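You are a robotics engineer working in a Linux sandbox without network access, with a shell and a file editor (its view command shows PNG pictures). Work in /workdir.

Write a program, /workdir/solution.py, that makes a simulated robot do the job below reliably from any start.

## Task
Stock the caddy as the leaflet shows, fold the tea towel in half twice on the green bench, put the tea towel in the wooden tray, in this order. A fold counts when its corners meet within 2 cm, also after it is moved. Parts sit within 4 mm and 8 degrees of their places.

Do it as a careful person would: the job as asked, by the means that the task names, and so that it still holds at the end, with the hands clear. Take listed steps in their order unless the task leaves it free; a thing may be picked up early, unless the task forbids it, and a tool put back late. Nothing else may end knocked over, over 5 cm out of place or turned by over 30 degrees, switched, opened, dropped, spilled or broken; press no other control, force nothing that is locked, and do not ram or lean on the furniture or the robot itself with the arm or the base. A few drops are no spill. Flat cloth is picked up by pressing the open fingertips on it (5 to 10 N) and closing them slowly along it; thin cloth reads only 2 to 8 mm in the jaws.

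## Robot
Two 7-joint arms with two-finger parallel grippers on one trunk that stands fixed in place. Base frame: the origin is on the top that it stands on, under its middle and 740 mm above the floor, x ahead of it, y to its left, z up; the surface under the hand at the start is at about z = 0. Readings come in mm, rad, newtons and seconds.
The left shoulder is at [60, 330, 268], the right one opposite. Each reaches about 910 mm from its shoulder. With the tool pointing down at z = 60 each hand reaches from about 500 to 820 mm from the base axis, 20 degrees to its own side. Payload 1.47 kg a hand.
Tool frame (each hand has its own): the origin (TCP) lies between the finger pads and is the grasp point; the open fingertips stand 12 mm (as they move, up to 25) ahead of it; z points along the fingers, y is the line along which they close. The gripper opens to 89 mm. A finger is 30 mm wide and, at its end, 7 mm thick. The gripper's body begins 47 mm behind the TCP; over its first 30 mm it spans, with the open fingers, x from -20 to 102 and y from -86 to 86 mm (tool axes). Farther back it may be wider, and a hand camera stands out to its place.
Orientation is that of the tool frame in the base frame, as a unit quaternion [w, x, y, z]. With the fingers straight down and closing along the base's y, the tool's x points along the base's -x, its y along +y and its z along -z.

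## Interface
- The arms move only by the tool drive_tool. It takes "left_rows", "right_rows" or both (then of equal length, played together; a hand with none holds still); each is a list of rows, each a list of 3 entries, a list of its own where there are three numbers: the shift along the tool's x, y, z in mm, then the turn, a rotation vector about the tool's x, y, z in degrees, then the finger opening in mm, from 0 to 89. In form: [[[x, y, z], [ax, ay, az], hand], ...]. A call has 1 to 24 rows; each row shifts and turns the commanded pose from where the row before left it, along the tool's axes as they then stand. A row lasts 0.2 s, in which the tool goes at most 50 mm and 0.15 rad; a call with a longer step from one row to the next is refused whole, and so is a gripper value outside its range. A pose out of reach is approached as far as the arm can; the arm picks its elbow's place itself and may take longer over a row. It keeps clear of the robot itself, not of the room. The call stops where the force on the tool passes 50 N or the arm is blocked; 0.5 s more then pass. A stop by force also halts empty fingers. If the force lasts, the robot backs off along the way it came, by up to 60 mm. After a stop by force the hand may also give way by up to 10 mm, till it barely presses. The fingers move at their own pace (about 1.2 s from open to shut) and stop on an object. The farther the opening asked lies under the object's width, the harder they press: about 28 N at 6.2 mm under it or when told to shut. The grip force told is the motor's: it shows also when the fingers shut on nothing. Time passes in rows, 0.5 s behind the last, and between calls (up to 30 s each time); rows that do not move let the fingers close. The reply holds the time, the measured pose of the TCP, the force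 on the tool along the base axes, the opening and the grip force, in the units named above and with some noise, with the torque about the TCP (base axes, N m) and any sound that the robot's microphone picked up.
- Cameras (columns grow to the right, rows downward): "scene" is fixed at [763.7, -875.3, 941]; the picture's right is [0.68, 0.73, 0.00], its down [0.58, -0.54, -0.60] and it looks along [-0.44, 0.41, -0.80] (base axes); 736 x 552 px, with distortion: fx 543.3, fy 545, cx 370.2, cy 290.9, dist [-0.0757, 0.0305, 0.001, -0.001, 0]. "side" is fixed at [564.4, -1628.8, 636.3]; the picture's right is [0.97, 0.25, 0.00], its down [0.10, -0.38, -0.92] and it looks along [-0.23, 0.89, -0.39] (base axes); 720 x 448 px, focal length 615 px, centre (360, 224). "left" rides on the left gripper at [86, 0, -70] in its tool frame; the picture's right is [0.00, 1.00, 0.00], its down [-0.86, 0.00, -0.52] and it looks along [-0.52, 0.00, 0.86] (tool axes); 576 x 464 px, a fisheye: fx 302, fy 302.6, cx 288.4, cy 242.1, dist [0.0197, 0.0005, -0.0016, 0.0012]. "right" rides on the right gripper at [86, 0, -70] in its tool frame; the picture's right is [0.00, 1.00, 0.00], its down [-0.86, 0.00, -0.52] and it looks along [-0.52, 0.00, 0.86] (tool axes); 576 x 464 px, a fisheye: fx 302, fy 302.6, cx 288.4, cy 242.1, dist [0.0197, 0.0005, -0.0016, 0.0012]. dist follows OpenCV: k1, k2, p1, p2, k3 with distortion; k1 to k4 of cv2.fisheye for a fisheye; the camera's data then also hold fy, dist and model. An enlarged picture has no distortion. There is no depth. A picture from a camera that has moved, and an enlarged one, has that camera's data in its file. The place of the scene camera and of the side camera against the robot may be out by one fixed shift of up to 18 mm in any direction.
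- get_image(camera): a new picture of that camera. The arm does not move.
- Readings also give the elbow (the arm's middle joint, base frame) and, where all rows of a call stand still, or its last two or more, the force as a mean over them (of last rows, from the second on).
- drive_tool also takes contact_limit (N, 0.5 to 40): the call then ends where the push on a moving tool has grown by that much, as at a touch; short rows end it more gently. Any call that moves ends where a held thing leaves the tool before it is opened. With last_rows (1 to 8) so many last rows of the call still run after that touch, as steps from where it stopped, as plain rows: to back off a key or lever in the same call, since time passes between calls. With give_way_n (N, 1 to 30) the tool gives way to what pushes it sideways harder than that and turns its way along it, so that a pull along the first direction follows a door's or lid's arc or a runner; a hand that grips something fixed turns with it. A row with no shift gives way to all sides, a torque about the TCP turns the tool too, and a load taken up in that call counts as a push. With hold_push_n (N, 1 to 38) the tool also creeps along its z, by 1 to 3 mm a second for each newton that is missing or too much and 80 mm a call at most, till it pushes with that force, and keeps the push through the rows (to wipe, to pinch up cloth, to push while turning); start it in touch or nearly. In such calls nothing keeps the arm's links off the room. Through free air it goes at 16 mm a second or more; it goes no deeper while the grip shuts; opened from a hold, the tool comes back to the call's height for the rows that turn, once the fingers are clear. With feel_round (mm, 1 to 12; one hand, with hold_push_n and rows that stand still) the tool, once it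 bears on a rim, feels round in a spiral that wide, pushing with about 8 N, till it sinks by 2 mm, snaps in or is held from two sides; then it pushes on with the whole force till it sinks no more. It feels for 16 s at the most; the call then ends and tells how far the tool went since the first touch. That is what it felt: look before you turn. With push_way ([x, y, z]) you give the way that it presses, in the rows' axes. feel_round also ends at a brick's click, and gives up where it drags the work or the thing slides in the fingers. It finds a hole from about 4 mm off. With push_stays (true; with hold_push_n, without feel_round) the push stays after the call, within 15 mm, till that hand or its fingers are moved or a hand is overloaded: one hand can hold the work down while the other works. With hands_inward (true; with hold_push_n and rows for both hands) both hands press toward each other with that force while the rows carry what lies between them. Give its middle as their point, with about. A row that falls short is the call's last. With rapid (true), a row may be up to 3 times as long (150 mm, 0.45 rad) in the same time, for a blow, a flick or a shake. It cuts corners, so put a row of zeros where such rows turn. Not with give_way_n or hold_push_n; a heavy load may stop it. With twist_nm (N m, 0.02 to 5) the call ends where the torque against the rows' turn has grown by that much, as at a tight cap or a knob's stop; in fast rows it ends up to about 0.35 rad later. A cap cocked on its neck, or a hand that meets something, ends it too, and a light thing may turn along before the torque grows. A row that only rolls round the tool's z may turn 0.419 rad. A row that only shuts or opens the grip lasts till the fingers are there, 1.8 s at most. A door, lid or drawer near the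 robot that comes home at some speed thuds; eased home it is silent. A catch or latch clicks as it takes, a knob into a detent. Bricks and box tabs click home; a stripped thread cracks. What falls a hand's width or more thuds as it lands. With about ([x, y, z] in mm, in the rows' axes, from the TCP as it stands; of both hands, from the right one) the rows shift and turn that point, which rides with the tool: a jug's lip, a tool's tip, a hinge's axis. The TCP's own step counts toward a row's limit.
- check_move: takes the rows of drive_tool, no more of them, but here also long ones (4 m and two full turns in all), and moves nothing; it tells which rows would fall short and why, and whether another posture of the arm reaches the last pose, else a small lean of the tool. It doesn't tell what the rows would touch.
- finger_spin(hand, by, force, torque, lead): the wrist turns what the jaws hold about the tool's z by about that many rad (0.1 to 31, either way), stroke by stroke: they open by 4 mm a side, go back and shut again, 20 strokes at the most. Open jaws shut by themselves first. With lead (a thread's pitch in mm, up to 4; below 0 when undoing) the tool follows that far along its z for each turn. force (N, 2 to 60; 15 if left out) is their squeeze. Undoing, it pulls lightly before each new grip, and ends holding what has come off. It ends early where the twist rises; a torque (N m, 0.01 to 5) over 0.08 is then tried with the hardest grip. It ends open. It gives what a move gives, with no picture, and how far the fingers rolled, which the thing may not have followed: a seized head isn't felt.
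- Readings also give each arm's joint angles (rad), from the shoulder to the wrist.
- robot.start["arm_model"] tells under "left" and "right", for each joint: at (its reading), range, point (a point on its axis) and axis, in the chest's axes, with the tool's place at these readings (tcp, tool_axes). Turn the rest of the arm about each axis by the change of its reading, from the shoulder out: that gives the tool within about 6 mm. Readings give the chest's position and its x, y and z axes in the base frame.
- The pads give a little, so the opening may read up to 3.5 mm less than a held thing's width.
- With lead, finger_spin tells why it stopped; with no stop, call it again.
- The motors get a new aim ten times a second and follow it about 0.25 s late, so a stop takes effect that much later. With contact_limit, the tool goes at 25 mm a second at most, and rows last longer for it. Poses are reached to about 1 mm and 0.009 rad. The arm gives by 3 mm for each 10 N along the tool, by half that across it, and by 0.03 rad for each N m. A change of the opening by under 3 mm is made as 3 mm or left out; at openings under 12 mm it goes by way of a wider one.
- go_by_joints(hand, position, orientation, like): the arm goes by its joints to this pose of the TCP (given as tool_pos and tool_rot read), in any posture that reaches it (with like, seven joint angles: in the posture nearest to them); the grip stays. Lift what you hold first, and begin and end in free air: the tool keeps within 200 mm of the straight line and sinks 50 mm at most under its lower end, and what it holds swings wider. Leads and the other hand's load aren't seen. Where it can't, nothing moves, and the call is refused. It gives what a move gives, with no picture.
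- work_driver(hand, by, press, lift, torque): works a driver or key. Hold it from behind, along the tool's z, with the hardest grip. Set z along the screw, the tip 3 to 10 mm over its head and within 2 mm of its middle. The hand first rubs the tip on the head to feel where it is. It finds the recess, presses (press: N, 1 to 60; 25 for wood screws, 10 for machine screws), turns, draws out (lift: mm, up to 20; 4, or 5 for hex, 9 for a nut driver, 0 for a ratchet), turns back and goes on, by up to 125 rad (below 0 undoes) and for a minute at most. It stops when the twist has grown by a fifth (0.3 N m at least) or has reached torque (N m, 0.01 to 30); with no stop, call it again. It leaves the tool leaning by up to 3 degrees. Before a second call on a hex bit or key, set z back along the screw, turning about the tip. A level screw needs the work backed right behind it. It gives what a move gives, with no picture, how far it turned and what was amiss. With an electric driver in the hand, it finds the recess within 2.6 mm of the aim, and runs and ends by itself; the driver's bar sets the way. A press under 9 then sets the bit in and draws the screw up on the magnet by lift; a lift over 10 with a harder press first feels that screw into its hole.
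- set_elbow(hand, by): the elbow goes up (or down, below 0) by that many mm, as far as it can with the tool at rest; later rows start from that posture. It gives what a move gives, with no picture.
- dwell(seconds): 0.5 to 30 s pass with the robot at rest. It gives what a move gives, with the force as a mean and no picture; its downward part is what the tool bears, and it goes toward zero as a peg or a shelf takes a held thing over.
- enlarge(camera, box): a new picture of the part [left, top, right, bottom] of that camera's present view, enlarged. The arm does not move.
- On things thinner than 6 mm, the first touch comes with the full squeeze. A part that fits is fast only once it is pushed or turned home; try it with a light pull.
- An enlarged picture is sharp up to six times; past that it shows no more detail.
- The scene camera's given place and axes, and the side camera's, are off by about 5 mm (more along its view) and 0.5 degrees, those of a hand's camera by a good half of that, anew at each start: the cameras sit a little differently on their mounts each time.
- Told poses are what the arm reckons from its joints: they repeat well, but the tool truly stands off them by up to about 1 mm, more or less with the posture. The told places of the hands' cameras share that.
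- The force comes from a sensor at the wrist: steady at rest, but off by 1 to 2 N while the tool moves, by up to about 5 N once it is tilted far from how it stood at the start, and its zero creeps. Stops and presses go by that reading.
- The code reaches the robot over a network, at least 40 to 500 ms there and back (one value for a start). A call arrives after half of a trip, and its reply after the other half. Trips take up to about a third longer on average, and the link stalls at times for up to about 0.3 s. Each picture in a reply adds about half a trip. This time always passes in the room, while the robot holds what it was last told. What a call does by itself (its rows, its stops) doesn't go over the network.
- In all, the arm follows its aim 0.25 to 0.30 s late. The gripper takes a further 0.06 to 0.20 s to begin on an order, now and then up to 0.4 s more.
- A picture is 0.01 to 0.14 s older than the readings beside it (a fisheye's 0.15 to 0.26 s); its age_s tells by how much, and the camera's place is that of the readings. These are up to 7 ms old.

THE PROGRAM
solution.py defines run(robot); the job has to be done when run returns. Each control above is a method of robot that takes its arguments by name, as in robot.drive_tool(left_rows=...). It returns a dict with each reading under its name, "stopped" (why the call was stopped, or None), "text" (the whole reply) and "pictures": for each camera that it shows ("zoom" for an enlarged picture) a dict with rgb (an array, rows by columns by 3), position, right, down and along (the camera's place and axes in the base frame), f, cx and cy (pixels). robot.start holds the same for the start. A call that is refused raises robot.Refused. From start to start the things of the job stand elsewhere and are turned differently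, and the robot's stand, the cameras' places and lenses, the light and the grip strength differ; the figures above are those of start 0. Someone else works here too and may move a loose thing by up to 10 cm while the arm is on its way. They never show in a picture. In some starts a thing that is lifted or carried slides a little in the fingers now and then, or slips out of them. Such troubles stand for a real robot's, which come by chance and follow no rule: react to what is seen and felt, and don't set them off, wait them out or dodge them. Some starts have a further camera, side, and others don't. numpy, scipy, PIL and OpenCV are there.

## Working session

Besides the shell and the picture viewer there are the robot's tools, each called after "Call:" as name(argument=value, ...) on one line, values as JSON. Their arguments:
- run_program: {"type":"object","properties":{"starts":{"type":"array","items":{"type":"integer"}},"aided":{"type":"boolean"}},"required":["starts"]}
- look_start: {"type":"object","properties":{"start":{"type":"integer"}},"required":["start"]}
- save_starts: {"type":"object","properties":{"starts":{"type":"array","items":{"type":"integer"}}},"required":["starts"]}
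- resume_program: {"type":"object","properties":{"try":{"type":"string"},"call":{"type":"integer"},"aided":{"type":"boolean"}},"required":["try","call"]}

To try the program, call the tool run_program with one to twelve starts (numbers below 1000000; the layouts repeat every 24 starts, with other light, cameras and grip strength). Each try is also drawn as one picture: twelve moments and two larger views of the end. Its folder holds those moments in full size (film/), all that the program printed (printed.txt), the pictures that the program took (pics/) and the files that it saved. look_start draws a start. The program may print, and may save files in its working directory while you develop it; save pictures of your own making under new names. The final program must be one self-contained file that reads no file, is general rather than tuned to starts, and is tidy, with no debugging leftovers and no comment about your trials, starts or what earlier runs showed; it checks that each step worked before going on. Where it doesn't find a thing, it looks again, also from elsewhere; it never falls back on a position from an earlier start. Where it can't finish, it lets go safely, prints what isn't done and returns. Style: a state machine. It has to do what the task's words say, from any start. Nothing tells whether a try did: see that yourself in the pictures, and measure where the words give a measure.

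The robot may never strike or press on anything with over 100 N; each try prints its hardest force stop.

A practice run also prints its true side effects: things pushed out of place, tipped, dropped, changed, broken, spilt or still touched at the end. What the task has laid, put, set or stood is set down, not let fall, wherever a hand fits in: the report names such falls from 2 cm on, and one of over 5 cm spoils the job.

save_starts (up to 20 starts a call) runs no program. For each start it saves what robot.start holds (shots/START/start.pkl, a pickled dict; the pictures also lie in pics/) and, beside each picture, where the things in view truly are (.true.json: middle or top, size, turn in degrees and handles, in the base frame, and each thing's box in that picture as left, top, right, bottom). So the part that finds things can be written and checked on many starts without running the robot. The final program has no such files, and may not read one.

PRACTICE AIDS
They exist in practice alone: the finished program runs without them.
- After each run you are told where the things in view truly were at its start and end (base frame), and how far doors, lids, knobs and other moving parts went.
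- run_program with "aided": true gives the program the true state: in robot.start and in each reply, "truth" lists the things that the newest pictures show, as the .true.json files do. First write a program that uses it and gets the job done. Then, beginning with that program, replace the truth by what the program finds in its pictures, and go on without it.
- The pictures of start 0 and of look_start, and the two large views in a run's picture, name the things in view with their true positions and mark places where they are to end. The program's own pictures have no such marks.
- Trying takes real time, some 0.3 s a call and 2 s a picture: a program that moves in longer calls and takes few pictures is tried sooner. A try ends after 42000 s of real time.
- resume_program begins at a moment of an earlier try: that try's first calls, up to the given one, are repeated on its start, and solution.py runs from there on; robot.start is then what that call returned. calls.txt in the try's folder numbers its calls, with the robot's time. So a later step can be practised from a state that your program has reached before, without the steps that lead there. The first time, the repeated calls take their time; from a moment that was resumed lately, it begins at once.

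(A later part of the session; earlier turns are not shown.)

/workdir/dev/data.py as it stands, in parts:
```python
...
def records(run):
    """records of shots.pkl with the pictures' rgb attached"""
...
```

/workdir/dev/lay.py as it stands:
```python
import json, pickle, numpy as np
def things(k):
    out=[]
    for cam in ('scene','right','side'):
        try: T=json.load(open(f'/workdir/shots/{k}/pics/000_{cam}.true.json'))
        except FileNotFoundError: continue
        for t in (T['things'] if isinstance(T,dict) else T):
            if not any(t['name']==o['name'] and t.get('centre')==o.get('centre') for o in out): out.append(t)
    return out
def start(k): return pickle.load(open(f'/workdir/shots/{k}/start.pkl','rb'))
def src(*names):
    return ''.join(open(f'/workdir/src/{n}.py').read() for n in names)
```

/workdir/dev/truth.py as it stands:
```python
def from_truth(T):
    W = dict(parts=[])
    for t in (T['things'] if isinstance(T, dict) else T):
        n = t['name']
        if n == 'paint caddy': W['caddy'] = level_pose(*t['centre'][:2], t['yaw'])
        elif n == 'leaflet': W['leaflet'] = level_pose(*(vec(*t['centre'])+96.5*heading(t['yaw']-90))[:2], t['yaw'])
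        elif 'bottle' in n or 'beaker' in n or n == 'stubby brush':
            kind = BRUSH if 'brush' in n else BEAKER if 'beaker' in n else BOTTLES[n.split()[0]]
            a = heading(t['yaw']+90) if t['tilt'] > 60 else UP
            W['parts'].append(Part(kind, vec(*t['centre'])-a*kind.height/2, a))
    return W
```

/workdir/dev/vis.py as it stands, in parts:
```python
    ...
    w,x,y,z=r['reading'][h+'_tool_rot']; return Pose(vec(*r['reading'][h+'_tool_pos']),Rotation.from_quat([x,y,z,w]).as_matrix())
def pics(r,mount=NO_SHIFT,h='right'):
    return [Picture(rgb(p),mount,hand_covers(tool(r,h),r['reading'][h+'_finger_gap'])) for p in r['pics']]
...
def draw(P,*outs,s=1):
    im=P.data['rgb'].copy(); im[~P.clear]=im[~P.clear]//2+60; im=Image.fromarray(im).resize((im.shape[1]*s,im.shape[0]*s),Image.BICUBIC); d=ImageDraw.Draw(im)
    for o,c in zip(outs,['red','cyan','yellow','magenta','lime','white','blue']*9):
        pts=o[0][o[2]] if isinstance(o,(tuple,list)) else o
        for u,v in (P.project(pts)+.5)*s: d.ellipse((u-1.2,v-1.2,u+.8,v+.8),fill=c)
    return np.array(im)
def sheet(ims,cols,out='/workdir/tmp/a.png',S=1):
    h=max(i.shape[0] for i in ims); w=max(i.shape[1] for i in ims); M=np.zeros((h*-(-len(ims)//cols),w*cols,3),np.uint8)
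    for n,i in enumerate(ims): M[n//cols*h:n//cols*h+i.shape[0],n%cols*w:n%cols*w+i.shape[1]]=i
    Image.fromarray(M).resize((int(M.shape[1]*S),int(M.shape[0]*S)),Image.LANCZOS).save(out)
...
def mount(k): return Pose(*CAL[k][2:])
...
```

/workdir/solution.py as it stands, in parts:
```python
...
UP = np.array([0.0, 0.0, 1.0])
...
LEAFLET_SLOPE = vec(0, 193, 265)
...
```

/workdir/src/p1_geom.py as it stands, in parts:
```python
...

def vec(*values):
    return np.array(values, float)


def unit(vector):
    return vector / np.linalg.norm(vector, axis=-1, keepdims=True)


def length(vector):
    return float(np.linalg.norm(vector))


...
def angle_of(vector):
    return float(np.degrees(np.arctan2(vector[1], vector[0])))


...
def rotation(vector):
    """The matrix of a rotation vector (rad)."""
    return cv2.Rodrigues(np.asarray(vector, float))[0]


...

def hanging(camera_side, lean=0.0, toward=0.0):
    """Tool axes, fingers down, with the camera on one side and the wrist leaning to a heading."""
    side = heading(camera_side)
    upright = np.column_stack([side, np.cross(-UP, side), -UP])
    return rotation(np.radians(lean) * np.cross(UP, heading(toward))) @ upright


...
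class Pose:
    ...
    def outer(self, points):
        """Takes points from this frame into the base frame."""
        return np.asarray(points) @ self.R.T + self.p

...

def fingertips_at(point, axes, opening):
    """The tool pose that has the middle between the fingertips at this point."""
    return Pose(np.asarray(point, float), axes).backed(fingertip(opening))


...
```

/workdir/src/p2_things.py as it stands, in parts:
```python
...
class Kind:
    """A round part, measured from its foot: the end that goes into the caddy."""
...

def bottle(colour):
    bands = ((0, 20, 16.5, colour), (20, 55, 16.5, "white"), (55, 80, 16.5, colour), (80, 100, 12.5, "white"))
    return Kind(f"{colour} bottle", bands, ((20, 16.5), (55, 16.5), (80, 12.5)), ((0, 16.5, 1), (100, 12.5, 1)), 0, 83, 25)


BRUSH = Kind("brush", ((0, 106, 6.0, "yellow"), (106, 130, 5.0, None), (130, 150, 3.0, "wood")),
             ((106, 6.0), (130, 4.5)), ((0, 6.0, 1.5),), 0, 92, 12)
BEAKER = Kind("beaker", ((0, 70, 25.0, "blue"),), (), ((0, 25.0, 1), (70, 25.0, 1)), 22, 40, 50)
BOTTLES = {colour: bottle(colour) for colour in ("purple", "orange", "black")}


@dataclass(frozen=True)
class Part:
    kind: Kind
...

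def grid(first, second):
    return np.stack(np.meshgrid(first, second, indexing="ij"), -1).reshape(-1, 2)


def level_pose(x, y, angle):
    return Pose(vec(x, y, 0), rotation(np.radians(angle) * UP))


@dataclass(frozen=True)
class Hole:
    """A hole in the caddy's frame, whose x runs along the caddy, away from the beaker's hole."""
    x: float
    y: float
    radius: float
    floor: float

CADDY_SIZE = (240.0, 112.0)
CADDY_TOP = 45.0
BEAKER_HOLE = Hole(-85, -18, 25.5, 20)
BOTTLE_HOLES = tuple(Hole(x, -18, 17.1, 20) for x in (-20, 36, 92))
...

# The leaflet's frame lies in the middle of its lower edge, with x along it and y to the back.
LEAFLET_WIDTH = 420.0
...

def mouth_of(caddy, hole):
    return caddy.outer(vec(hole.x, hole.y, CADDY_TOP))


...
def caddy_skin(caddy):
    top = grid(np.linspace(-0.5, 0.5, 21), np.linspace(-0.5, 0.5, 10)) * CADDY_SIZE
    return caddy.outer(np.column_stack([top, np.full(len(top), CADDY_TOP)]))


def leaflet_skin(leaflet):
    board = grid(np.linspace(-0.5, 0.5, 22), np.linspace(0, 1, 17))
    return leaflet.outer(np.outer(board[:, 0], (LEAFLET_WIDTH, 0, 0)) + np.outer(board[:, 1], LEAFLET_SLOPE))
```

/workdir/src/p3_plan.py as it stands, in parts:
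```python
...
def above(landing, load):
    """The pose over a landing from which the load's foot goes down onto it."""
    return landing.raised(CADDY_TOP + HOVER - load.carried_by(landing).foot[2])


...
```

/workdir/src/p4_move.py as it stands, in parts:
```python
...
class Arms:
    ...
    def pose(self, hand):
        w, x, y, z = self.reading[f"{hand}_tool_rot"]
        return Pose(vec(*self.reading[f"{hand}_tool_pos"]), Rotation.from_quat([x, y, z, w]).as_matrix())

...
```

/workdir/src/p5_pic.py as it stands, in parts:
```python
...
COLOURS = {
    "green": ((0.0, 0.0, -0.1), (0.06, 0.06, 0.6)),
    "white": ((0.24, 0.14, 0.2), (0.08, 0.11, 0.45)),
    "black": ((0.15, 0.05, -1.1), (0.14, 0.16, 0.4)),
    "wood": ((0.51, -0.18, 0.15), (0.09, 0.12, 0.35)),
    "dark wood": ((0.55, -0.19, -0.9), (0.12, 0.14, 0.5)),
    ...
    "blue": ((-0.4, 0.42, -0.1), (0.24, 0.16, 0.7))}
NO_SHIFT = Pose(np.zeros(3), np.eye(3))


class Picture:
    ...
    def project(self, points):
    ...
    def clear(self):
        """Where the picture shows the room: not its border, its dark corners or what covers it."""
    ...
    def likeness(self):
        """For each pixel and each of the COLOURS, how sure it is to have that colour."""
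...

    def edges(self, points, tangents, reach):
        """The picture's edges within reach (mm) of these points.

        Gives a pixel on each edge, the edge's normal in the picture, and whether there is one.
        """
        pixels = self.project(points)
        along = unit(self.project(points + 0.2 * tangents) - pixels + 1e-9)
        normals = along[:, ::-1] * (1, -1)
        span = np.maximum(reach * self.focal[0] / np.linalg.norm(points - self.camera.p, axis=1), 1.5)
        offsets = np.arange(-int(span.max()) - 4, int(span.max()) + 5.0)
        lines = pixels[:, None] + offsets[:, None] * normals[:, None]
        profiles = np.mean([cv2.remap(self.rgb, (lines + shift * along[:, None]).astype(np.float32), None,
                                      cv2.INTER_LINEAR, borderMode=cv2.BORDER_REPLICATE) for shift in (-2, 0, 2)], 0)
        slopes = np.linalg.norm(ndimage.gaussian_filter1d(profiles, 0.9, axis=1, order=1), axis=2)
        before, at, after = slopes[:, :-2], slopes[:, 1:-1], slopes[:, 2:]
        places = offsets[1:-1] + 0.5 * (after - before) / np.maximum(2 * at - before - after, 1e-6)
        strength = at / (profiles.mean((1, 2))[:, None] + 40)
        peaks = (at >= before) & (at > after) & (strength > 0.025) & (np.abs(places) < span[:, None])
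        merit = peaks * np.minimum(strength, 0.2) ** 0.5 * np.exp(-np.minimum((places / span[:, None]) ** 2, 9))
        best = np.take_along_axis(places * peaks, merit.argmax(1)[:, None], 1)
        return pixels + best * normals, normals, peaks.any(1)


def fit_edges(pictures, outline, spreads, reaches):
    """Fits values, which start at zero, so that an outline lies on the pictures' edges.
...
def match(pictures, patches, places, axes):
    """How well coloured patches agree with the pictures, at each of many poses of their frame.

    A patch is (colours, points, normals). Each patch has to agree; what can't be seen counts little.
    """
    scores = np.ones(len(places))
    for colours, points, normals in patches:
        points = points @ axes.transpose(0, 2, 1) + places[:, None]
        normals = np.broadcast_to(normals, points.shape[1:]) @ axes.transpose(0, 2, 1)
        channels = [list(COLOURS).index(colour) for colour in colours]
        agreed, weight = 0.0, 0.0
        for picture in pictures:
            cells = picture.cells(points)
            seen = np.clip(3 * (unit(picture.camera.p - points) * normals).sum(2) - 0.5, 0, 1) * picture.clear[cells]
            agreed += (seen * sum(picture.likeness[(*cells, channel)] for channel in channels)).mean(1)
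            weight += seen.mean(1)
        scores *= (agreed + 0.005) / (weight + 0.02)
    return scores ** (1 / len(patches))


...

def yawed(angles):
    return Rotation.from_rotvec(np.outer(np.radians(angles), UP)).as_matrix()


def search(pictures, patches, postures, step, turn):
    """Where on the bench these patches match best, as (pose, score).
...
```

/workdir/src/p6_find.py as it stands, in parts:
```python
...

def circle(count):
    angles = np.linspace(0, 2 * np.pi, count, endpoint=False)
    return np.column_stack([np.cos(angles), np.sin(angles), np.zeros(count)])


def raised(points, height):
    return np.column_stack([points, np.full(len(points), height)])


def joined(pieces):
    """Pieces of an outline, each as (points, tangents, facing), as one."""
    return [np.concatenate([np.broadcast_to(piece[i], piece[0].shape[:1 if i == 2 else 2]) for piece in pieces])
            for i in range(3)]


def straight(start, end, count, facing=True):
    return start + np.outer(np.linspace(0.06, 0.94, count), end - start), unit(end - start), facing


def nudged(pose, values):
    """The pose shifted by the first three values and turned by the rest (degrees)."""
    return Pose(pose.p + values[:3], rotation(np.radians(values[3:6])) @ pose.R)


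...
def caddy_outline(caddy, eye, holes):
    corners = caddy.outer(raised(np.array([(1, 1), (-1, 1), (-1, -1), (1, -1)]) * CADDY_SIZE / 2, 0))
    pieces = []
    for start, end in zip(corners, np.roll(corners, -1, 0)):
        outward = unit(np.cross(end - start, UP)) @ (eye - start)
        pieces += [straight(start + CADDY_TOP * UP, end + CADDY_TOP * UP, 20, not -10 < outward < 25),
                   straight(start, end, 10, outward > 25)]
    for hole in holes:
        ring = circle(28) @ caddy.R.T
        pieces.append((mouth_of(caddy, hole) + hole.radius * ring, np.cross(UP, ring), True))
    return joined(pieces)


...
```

View /workdir/tmp/a.png

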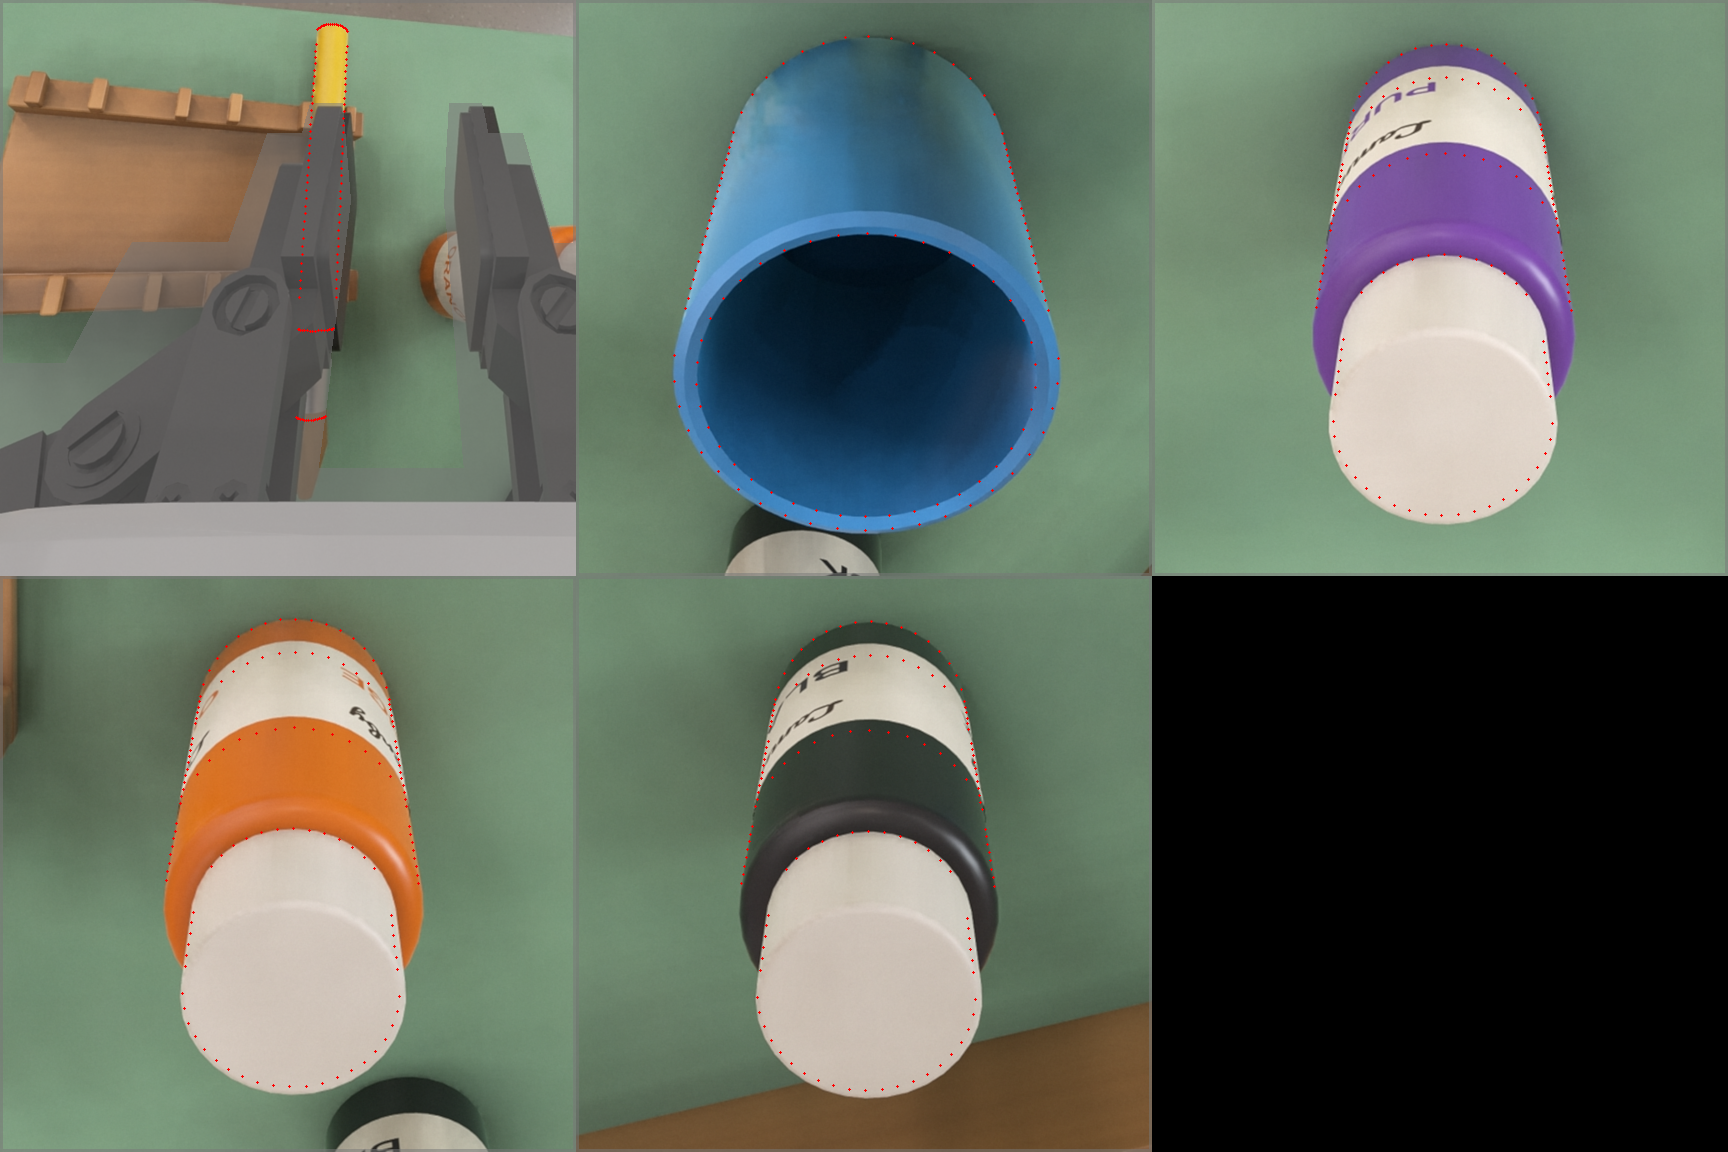

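```bash
cd /workdir && cat > tmp/v4.py <<'E'
exec(open('/workdir/dev/vis.py').read())
ims=[]
for k,n,z in ((9,2,2),(16,2,2),(13,2,2),(19,1,0)):
    R=records(RUNS[k]); W=from_truth(things(k)); P=pics(R[n],mount(k))[z]; L=W['leaflet']; up=unit(LEAFLET_SLOPE)
    g=grid(np.arange(345,-20,-.5),np.arange(-230,230,.5)); pts=L.outer(np.outer(g[:,1],(1,0,0))+np.outer(g[:,0],up))
    im=cv2.remap(P.data['rgb'],P.project(pts).reshape(730,920,2).astype(np.float32),None,cv2.INTER_CUBIC)
    for u in range(-200,201,50): im[:, int((u+230)*2)][::6]=(255,0,0)
    for v in range(0,340,50): im[int((345-v)*2)][::6]=(255,0,0)
    ims.append(im)
sheet(ims,2)
E
python3 tmp/v4.py
```

```text
(no output)
```

View /workdir/tmp/a.png

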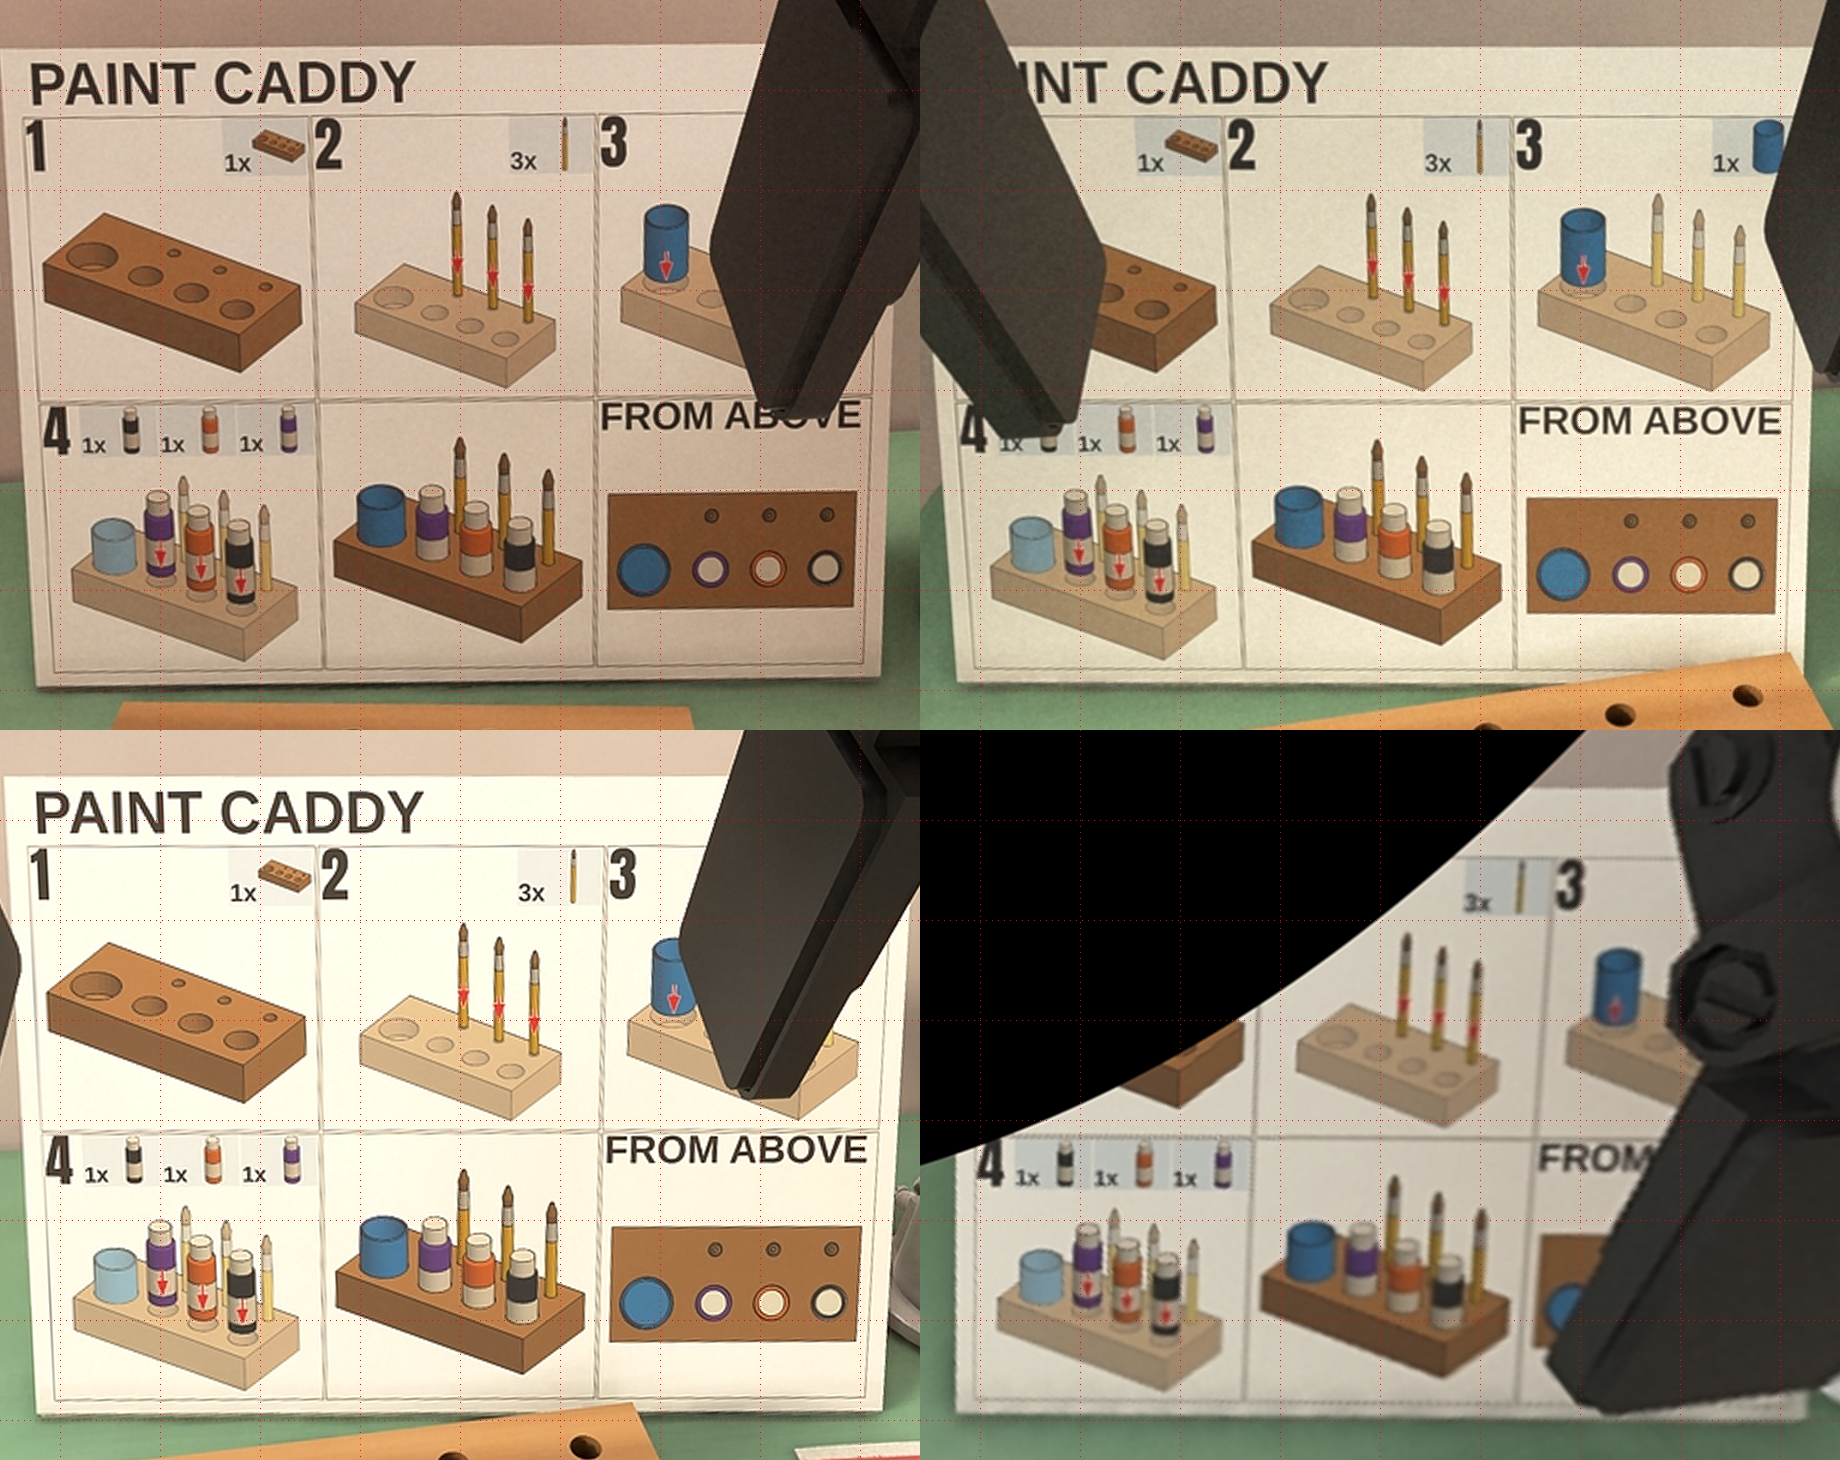

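```bash
cd /workdir && cat > tmp/v5.py <<'E'
exec(open('/workdir/dev/vis.py').read())
O=[]
def rect(B,x0,x1,s0,s1,n=20):
    c=B.outer([(x0,s0,0),(x1,s0,0),(x1,s1,0),(x0,s1,0)]); return [straight(a,b,n) for a,b in zip(c,np.roll(c,-1,0))]
for k in sorted(RUNS):
    R=records(RUNS[k]); L=from_truth(things(k))['leaflet']; V=[p for r in R[:4] for p in pics(r,mount(k))]
    def board(v): 
        l=nudged(L,[v[0],v[1],1+v[2],0,0,v[3]]); return Pose(l.p,l.R@rotation(np.radians([62+v[4],0,0])))
    def out(v,P): B=board(v); return joined(rect(B,-210,210,0,297+v[5],40)+rect(B,73+v[6],194+v[7],38+v[8],93+v[9]))
    v,s=fit_edges(V,out,[4,4,2,1,2,4,3,3,3,3],(8,6,4,3,2,1.5)); O.append(np.r_[L.R.T@v[:3],v[3:],s]); print(k,O[-1].round(1))
print(np.median(O,0).round(2))
P=V[7 if 0 else 6]; sheet([draw(P,out(v,P)) for P in V[4:7]],3)
E
python3 tmp/v5.py
```

```text
1 [ 0.4  0.5  4.3 -0.2 -2.   3.3  0.1  1.4 -3.  -0.6  0.9]
4 [-0.6 -0.4  4.4 -0.  -2.   2.9  0.1  1.3 -3.  -0.6  0.9]
5 [-1.3 -0.1  4.1  0.  -2.   2.7  0.1  1.3 -3.  -0.6  1. ]
6 [-0.3 -0.1  3.8 -0.8 -1.9  2.8 -0.   1.3 -2.9 -0.5  1. ]
7 [-1.   0.6  4.3 -0.2 -1.9  3.3  0.1  1.3 -2.9 -0.7  1. ]
9 [-0.2  1.2  3.9  0.8 -1.7  2.4  0.   1.4 -2.8 -0.2  1. ]
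10 [-0.2  0.8  3.7 -0.3 -1.8  2.3 -0.1  1.3 -2.9 -0.3  1. ]
13 [-0.   0.7  3.9  0.3 -1.9 -3.4  0.2  1.6 -3.1 -0.5  0.9]
15 [-1.9 -0.6  4.4  0.6 -1.9  3.1  0.2  1.2 -3.  -0.7  0.9]
16 [ 0.6 -0.1  4.2 -0.1 -2.   3.2  0.   1.3 -2.9 -0.6  1. ]
19 [-1.5  0.1  4.1 -0.4 -2.   3.2  0.1  1.3 -3.  -0.5  1. ]
20 [ 1.4  0.4  3.9  0.1 -1.8  2.7  0.   1.2 -2.8 -0.6  0.9]
[-0.26  0.27  4.08 -0.09 -1.89  2.87  0.1   1.3  -2.93 -0.57  0.96]
```

```bash
cd /workdir && python3 - <<'E'
s=open('src/p2_things.py').read()
a=s.index('def bottle(colour)'); b=s.index('BOTTLES = ')
s=s[:a]+'''def bottle(colour):
    return Kind(f"{colour} bottle",
                bands=((0, 16.4, 16.5, colour), (16.4, 52.5, 16.7, "white"), (52.5, 82, 16.5, colour),
                       (82, 100, 12.9, "white")),
                seams=((16.4, 16.7), (52.5, 16.7), (82, 12.9)), ends=((0, 16.5, 3), (101, 12.9, 0.5)),
                mouth=0, grip=84, width=25)


BRUSH = Kind("brush", bands=((0, 106, 6.0, "yellow"), (106, 130, 5.0, None), (130, 150, 3.0, "wood")),
             seams=((105.6, 5.9), (129, 4.5)), ends=((0, 6.0, 3.3),), mouth=0, grip=92, width=12)
BEAKER = Kind("beaker", bands=((0, 70, 25.0, "blue"),), seams=(), ends=((0, 25.0, 2), (70, 25.0, 0.5)),
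              mouth=22, grip=40, width=50)
'''+s[b:]
a=s.index("# The leaflet's frame"); b=s.index('def mouth_of')
s=s[:a]+'''# The leaflet stands aslant. Its frame lies on the bench under the middle of its lower edge, and
# SHEET has its x along that edge and its y up the page. PLAN is the caddy as drawn from above.
SHEET = Pose(vec(0, 0, 5), rotation(np.radians((60, 0, 0))))
SHEET_SIZE = (420.0, 300.0)
PLAN_MIDDLE, PLAN_SCALE = vec(134.2, 63.8), 0.51


'''+s[b:]
a=s.index('def leaflet_skin')
s=s[:a]+'''def leaflet_skin(leaflet):
    page = grid(np.linspace(-0.5, 0.5, 22), np.linspace(0, 1, 16)) * SHEET_SIZE
    return leaflet.outer(SHEET.outer(at_height(page, 0)))


'''
s=s.replace('''    return caddy.outer(np.column_stack([top, np.full(len(top), CADDY_TOP)]))''','''    return caddy.outer(at_height(top, CADDY_TOP))''')
s=s.replace('''def grid(first, second):
    return np.stack(np.meshgrid(first, second, indexing="ij"), -1).reshape(-1, 2)


def level_pose(x, y, angle):
    return Pose(vec(x, y, 0), rotation(np.radians(angle) * UP))


''','')
open('src/p2_things.py','w').write(s)
s=open('src/p1_geom.py').read()
s=s.replace('''def hanging(''','''def grid(first, second):
    return np.stack(np.meshgrid(first, second, indexing="ij"), -1).reshape(-1, 2)


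def at_height(points, height):
    return np.column_stack([points, np.full(len(points), height)])


def circle(count):
    angles = np.linspace(0, 2 * np.pi, count, endpoint=False)
    return np.column_stack([np.cos(angles), np.sin(angles), np.zeros(count)])


def hanging(''')
s=s.replace('''def fingertips_at(''','''ORIGIN = Pose(np.zeros(3), np.eye(3))


def level_pose(x, y, angle):
    return Pose(vec(x, y, 0), rotation(np.radians(angle) * UP))


def fingertips_at(''')
open('src/p1_geom.py','w').write(s)
s=open('src/p5_pic.py').read()
s=s.replace("NO_SHIFT = Pose(np.zeros(3), np.eye(3))\n","").replace("NO_SHIFT","ORIGIN")
a=s.index('def yawed')
s=s[:a]+'''def search(pictures, patches, posture, step, turn):
    """Where on the bench these patches match best, as (pose, score).

    Their frame keeps the posture's height and slant. It is tried wherever the first patch's
    colour shows, at steps in mm and in degrees.
    """
    pivot = posture.outer(patches[0][1]).mean(0)
    spots = at_height(grid(np.arange(-200, 700, step), np.arange(-1100, 500, step)), pivot[2])
    votes = 0
    for picture in pictures:
        cells, shown = picture.cells(spots), picture.shows(patches[0][0]) * picture.clear > 0.7
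        votes += picture.clear[cells] * np.where(ndimage.maximum_filter(shown, 13)[cells], 2, -1)

    def poses(trials):
        spins = Rotation.from_rotvec(np.outer(np.radians(trials[:, 2]), UP)).as_matrix()
        return spins @ (posture.p - pivot) + at_height(trials[:, :2], pivot[2]), spins @ posture.R

    def scores(trials):
        batches = np.array_split(trials, len(trials) // 2000 + 1)
        return np.concatenate([match(pictures, patches, *poses(batch)) for batch in batches])

    trials = np.array([(x, y, angle) for x, y, _ in spots[votes > 0] for angle in range(0, 360, turn)] or [pivot])
    seeds, dice = trials[np.argsort(-scores(trials))[:16]], np.random.default_rng(0)
    for scale in (0.8, 0.6, 0.4, 0.3, 0.2):
        trials = seeds[:, None] + scale * dice.normal(size=(len(seeds), 30, 3)) * (step, step, turn % 360)
        trials[:, 0] = seeds
        marks = scores(trials.reshape(-1, 3)).reshape(len(seeds), -1)
        seeds = trials[np.arange(len(seeds)), marks.argmax(1)]
    places, axes = poses(seeds[[marks.max(1).argmax()]])
    return Pose(places[0], axes[0]), marks.max()


'''
s=s.replace('''    def edges(self''','''    def shows(self, colours, cells=(slice(None), slice(None))):
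        """How sure these cells, or all, are to have one of the colours."""
        return sum(self.likeness[(*cells, list(COLOURS).index(colour))] for colour in colours)

    def edges(self''')
s=s.replace('''        channels = [list(COLOURS).index(colour) for colour in colours]
''','').replace("sum(picture.likeness[(*cells, channel)] for channel in channels)","picture.shows(colours, cells)")
open('src/p5_pic.py','w').write(s)
s=open('src/p6_find.py').read()
a=s.index('def circle'); b=s.index('def joined'); s=s[:a]+s[b:]
s=s.replace('raised(','at_height(').replace('NO_SHIFT','ORIGIN').replace("[ORIGIN], 12, 6","ORIGIN, 12, 6")
s+='''

def part_patches(kind):
    """A part's colours, in a frame that lies in its foot and has z along it."""
    ring, patches = circle(8), {}
    for start, end, radius, colour in kind.bands:
        for where in np.linspace(start + 3, end - 3, 2 + int((end - start) / 25)):
            patches.setdefault(colour, []).append((where * UP + radius * ring, ring))
        if start == 0 or end == kind.height:
            patches[colour].append((bool(start) * end * UP + 0.7 * radius * ring, 0 * ring + (UP if start else -UP)))
    if kind.mouth:
        patches[kind.colour].append((kind.height * UP + kind.mouth * ring, 0 * ring + UP))
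    return [((colour,), *map(np.vstack, zip(*pieces))) for colour, pieces in patches.items() if colour]


def find_part(pictures, kind):
    """The best match for a part that stands or lies on the bench, the brush rest or the caddy."""
    lying = rotation(np.radians((0, 90, 0)))
    heights = (0, REST_TOP, CADDY_TOP) if kind is BRUSH else (0, CADDY_TOP)
    postures = [(Pose((height + kind.radius) * UP, lying), 12) for height in heights]
    postures += [(ORIGIN.raised(height), 360) for height in heights if kind is not BRUSH]
    found = [search(pictures, part_patches(kind), posture, 7, turn) for posture, turn in postures]
    return [(Part(kind, pose.p, pose.R[:, 2]), score) for pose, score in found]


def on_plan(points):
    """Points of the caddy's top, as they are drawn on the leaflet, in the leaflet's frame."""
    return SHEET.outer(at_height(PLAN_MIDDLE + PLAN_SCALE * np.asarray(points)[:, :2], 0))


def leaflet_patches():
    def ring(hole, radius):
        return on_plan((hole.x, hole.y, 0) + radius * circle(6))

    front, along = SHEET.R[:, 2], np.linspace(-205, 205, 12)
    return [(("blue",), ring(BEAKER_HOLE, 15), front),
            (("wood", "dark wood"), on_plan(grid(np.linspace(-110, 110, 6), (-47, 12, 47))), front),
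            (("white",), SHEET.outer(at_height(grid(along, (5, 18, 145)), 0)), front),
            (("green", "wood", "dark wood"), at_height(grid(along, [-12]), 0), UP)]


def leaflet_outline(leaflet):
    page = SHEET.outer(at_height((CORNERS + (0, 1)) * SHEET_SIZE / 2, 0))
    return joined(polygon(leaflet.outer(page), 25) + polygon(leaflet.outer(on_plan(CORNERS * CADDY_SIZE / 2)), 15))


def fit_leaflet(pictures, leaflet, reaches):
    values, support = fit_edges(pictures, lambda values, _: leaflet_outline(nudged(leaflet, values)),
                                (8, 8, 0.5, 0.01, 0.01, 3), reaches)
    return nudged(leaflet, values), support


def read_plan(picture, leaflet):
    """The bottles in the order of their holes, as the leaflet's plan shows them; None if unclear."""
    shares = {}
    for hole, colour in itertools.product(BOTTLE_HOLES, BOTTLES):
        cells = picture.cells(leaflet.outer(on_plan((hole.x, hole.y, 0) + 14.5 * circle(40))))
        shares[hole, colour] = (picture.shows((colour,), cells) * picture.clear[cells]).mean()
    print({k: round(float(v), 2) for k, v in zip([k[1] for k in shares if k[0] is BOTTLE_HOLES[0]], shares.values())}, np.round(list(shares.values()), 2))
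    orders = sorted((sum(shares[pair] for pair in zip(BOTTLE_HOLES, order)), order)
                    for order in itertools.permutations(BOTTLES))
    return [BOTTLES[colour] for colour in orders[-1][1]] if orders[-1][0] > orders[-2][0] + 0.3 else None
'''
s=s.replace('''def nudged(''','''def polygon(corners, count):
    return [straight(start, end, count) for start, end in zip(corners, np.roll(corners, -1, 0))]


def nudged(''').replace("np.array([(1, 1), (-1, 1), (-1, -1), (1, -1)])","CORNERS")
open('src/p6_find.py','w').write(s)
s=open('src/p1_geom.py').read(); s=s.replace("def vec(","CORNERS = np.array([(1, 1), (-1, 1), (-1, -1), (1, -1)])\n\n\ndef vec(",1); open('src/p1_geom.py','w').write(s)
s=open('src/p2_things.py').read(); s=s.replace("CADDY_SIZE = ","REST_TOP = 16.0\nCADDY_SIZE = ",1); open('src/p2_things.py','w').write(s)
E
sed -i 's/NO_SHIFT/ORIGIN/' dev/vis.py
cat > tmp/v6.py <<'E'
exec(open('/workdir/dev/vis.py').read())
for k in sorted(RUNS):
    R=records(RUNS[k]); W=from_truth(things(k)); V=[pics(r,mount(k)) for r in R[:4]]; t=time.time(); F=[V[i][0] for i in (0,1,3)]
    l,s=search(F,leaflet_patches(),ORIGIN,6,4); l2,sup=fit_leaflet(F,l,(15,10,6,4,3)); L=W['leaflet']
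    print(k,'leaflet %.2f'%s,(l.p-L.p).round(),(l2.p-L.p).round(1),'%.1f sup %.2f t %.1f'%(angle_of(l2.R[:,0])-angle_of(L.R[:,0]),sup,time.time()-t))
    o=read_plan(V[2][2],fit_leaflet([V[2][2]],l2,(3,2))[0]); print('   ',o and [x.name for x in o])
    if k>7: continue
    for K in [BRUSH,BEAKER,*BOTTLES.values()]:
        t=time.time(); f=find_part(F,K); print('   ',K.name,'t %.1f'%(time.time()-t),*['%.2f(%.0f)'%(s,min(length(p.middle-q.middle) for q in W['parts'] if q.kind is K)) for p,s in f])
E
python3 tmp/v6.py
```

```text
1 leaflet 0.91 [0. 1. 0.] [-0.8  1.  -1.2] -0.1 sup 0.87 t 1.1
{'purple': 0.83, 'orange': 0.01, 'black': 0.03} [0.83 0.01 0.03 0.01 0.16 0.   0.02 0.01 0.37]
    ['purple bottle', 'orange bottle', 'black bottle']
    brush t 0.8 0.53(64) 0.67(3) 0.40(42)
    beaker t 0.4 0.70(15) 0.63(36) 0.93(3) 0.63(45)
    purple bottle t 0.6 0.38(499) 0.46(40) 0.74(1) 0.42(45)
    orange bottle t 0.6 0.50(85) 0.51(41) 0.74(2) 0.50(46)
    black bottle t 2.8 0.74(809) 0.74(863) 0.85(2) 0.60(797)
4 leaflet 0.92 [-0. -1.  0.] [ 0.2 -0.7 -0.4] 0.0 sup 0.97 t 1.1
{'purple': 0.83, 'orange': 0.01, 'black': 0.04} [0.83 0.01 0.04 0.01 0.15 0.   0.02 0.   0.61]
    ['purple bottle', 'orange bottle', 'black bottle']
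    brush t 0.8 0.61(65) 0.65(15) 0.45(45)
    beaker t 0.4 0.68(19) 0.63(35) 0.93(3) 0.60(46)
    purple bottle t 0.6 0.38(414) 0.43(367) 0.79(0) 0.35(52)
    orange bottle t 0.6 0.31(462) 0.34(426) 0.72(1) 0.42(46)
    black bottle t 2.8 0.75(976) 0.76(858) 0.83(1) 0.60(790)
5 leaflet 0.95 [ 0. -1.  0.] [ 0.1 -1.1 -1. ] 0.1 sup 0.99 t 1.2
{'purple': 0.85, 'orange': 0.01, 'black': 0.04} [0.85 0.01 0.04 0.01 0.12 0.   0.02 0.   0.63]
    ['purple bottle', 'orange bottle', 'black bottle']
    brush t 0.8 0.50(59) 0.64(3) 0.43(42)
    beaker t 0.4 0.80(15) 0.68(43) 0.95(4) 0.63(48)
    purple bottle t 0.7 0.54(88) 0.57(43) 0.81(1) 0.52(46)
    orange bottle t 0.6 0.34(49) 0.35(12) 0.72(1) 0.42(47)
    black bottle t 2.8 0.75(1001) 0.75(881) 0.81(1) 0.61(829)
6 leaflet 0.93 [-0.  0.  0.] [-0.3  0.2 -0.9] -0.6 sup 0.94 t 1.2
{'purple': 0.8, 'orange': 0.01, 'black': 0.07} [0.8  0.01 0.07 0.01 0.13 0.   0.01 0.   0.73]
    ['purple bottle', 'orange bottle', 'black bottle']
    brush t 0.9 0.54(65) 0.64(3) 0.44(57)
    beaker t 0.4 0.65(14) 0.58(39) 0.92(3) 0.58(48)
    purple bottle t 0.6 0.40(440) 0.41(423) 0.76(3) 0.32(51)
    orange bottle t 0.7 0.44(91) 0.46(42) 0.69(2) 0.43(47)
    black bottle t 4.3 0.76(1039) 0.76(915) 0.77(0) 0.60(850)
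7 leaflet 0.95 [0. 0. 0.] [-0.6 -0.8 -0.7] -0.1 sup 1.00 t 1.2
{'purple': 0.81, 'orange': 0.01, 'black': 0.05} [0.81 0.01 0.05 0.01 0.2  0.   0.02 0.01 0.48]
    ['purple bottle', 'orange bottle', 'black bottle']
    brush t 0.9 0.53(58) 0.69(2) 0.43(33)
    beaker t 0.4 0.69(19) 0.63(36) 0.93(2) 0.61(46)
    purple bottle t 0.6 0.39(468) 0.42(416) 0.74(1) 0.38(413)
    orange bottle t 0.6 0.34(51) 0.39(39) 0.73(1) 0.44(46)
    black bottle t 3.1 0.68(799) 0.74(1074) 0.82(1) 0.60(813)
9 leaflet 0.95 [-2. -1.  0.] [-1.3  0.4 -0.8] 0.8 sup 0.99 t 1.1
{'purple': 0.92, 'orange': 0.01, 'black': 0.02} [0.92 0.01 0.02 0.01 0.2  0.   0.02 0.01 0.42]
    ['purple bottle', 'orange bottle', 'black bottle']
10 leaflet 0.95 [1. 0. 0.] [-0.7  0.4 -1. ] -0.2 sup 0.99 t 1.2
{'purple': 0.94, 'orange': 0.0, 'black': 0.01} [0.94 0.   0.01 0.01 0.14 0.   0.02 0.   0.75]
    ['purple bottle', 'orange bottle', 'black bottle']
13 leaflet 0.94 [-1.  1.  0.] [-0.4 -0.  -0.8] 0.4 sup 1.00 t 1.1
{'purple': 0.91, 'orange': 0.01, 'black': 0.02} [0.91 0.01 0.02 0.01 0.13 0.   0.02 0.   0.52]
    ['purple bottle', 'orange bottle', 'black bottle']
15 leaflet 0.93 [ 0. -1.  0.] [ 0.7 -1.7 -0.1] 0.6 sup 0.98 t 1.2
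{'purple': 0.83, 'orange': 0.01, 'black': 0.02} [0.83 0.01 0.02 0.01 0.2  0.   0.02 0.01 0.21]
    ['purple bottle', 'orange bottle', 'black bottle']
16 leaflet 0.93 [-0.  1.  0.] [ 0.2  0.6 -0.7] -0.1 sup 0.98 t 1.4
{'purple': 0.88, 'orange': 0.01, 'black': 0.02} [0.88 0.01 0.02 0.01 0.19 0.   0.02 0.01 0.32]
    ['purple bottle', 'orange bottle', 'black bottle']
19 leaflet 0.94 [-1.  2.  0.] [-0.4 -1.  -1.1] -0.3 sup 0.99 t 1.2
{'purple': 0.9, 'orange': 0.0, 'black': 0.02} [0.9  0.   0.02 0.01 0.18 0.   0.02 0.   0.64]
    ['purple bottle', 'orange bottle', 'black bottle']
20 leaflet 0.94 [1. 3. 0.] [-0.8  2.7 -2.2] 0.2 sup 0.95 t 1.1
{'purple': 0.79, 'orange': 0.01, 'black': 0.05} [0.79 0.01 0.05 0.01 0.16 0.   0.02 0.   0.52]
    ['purple bottle', 'orange bottle', 'black bottle']
```

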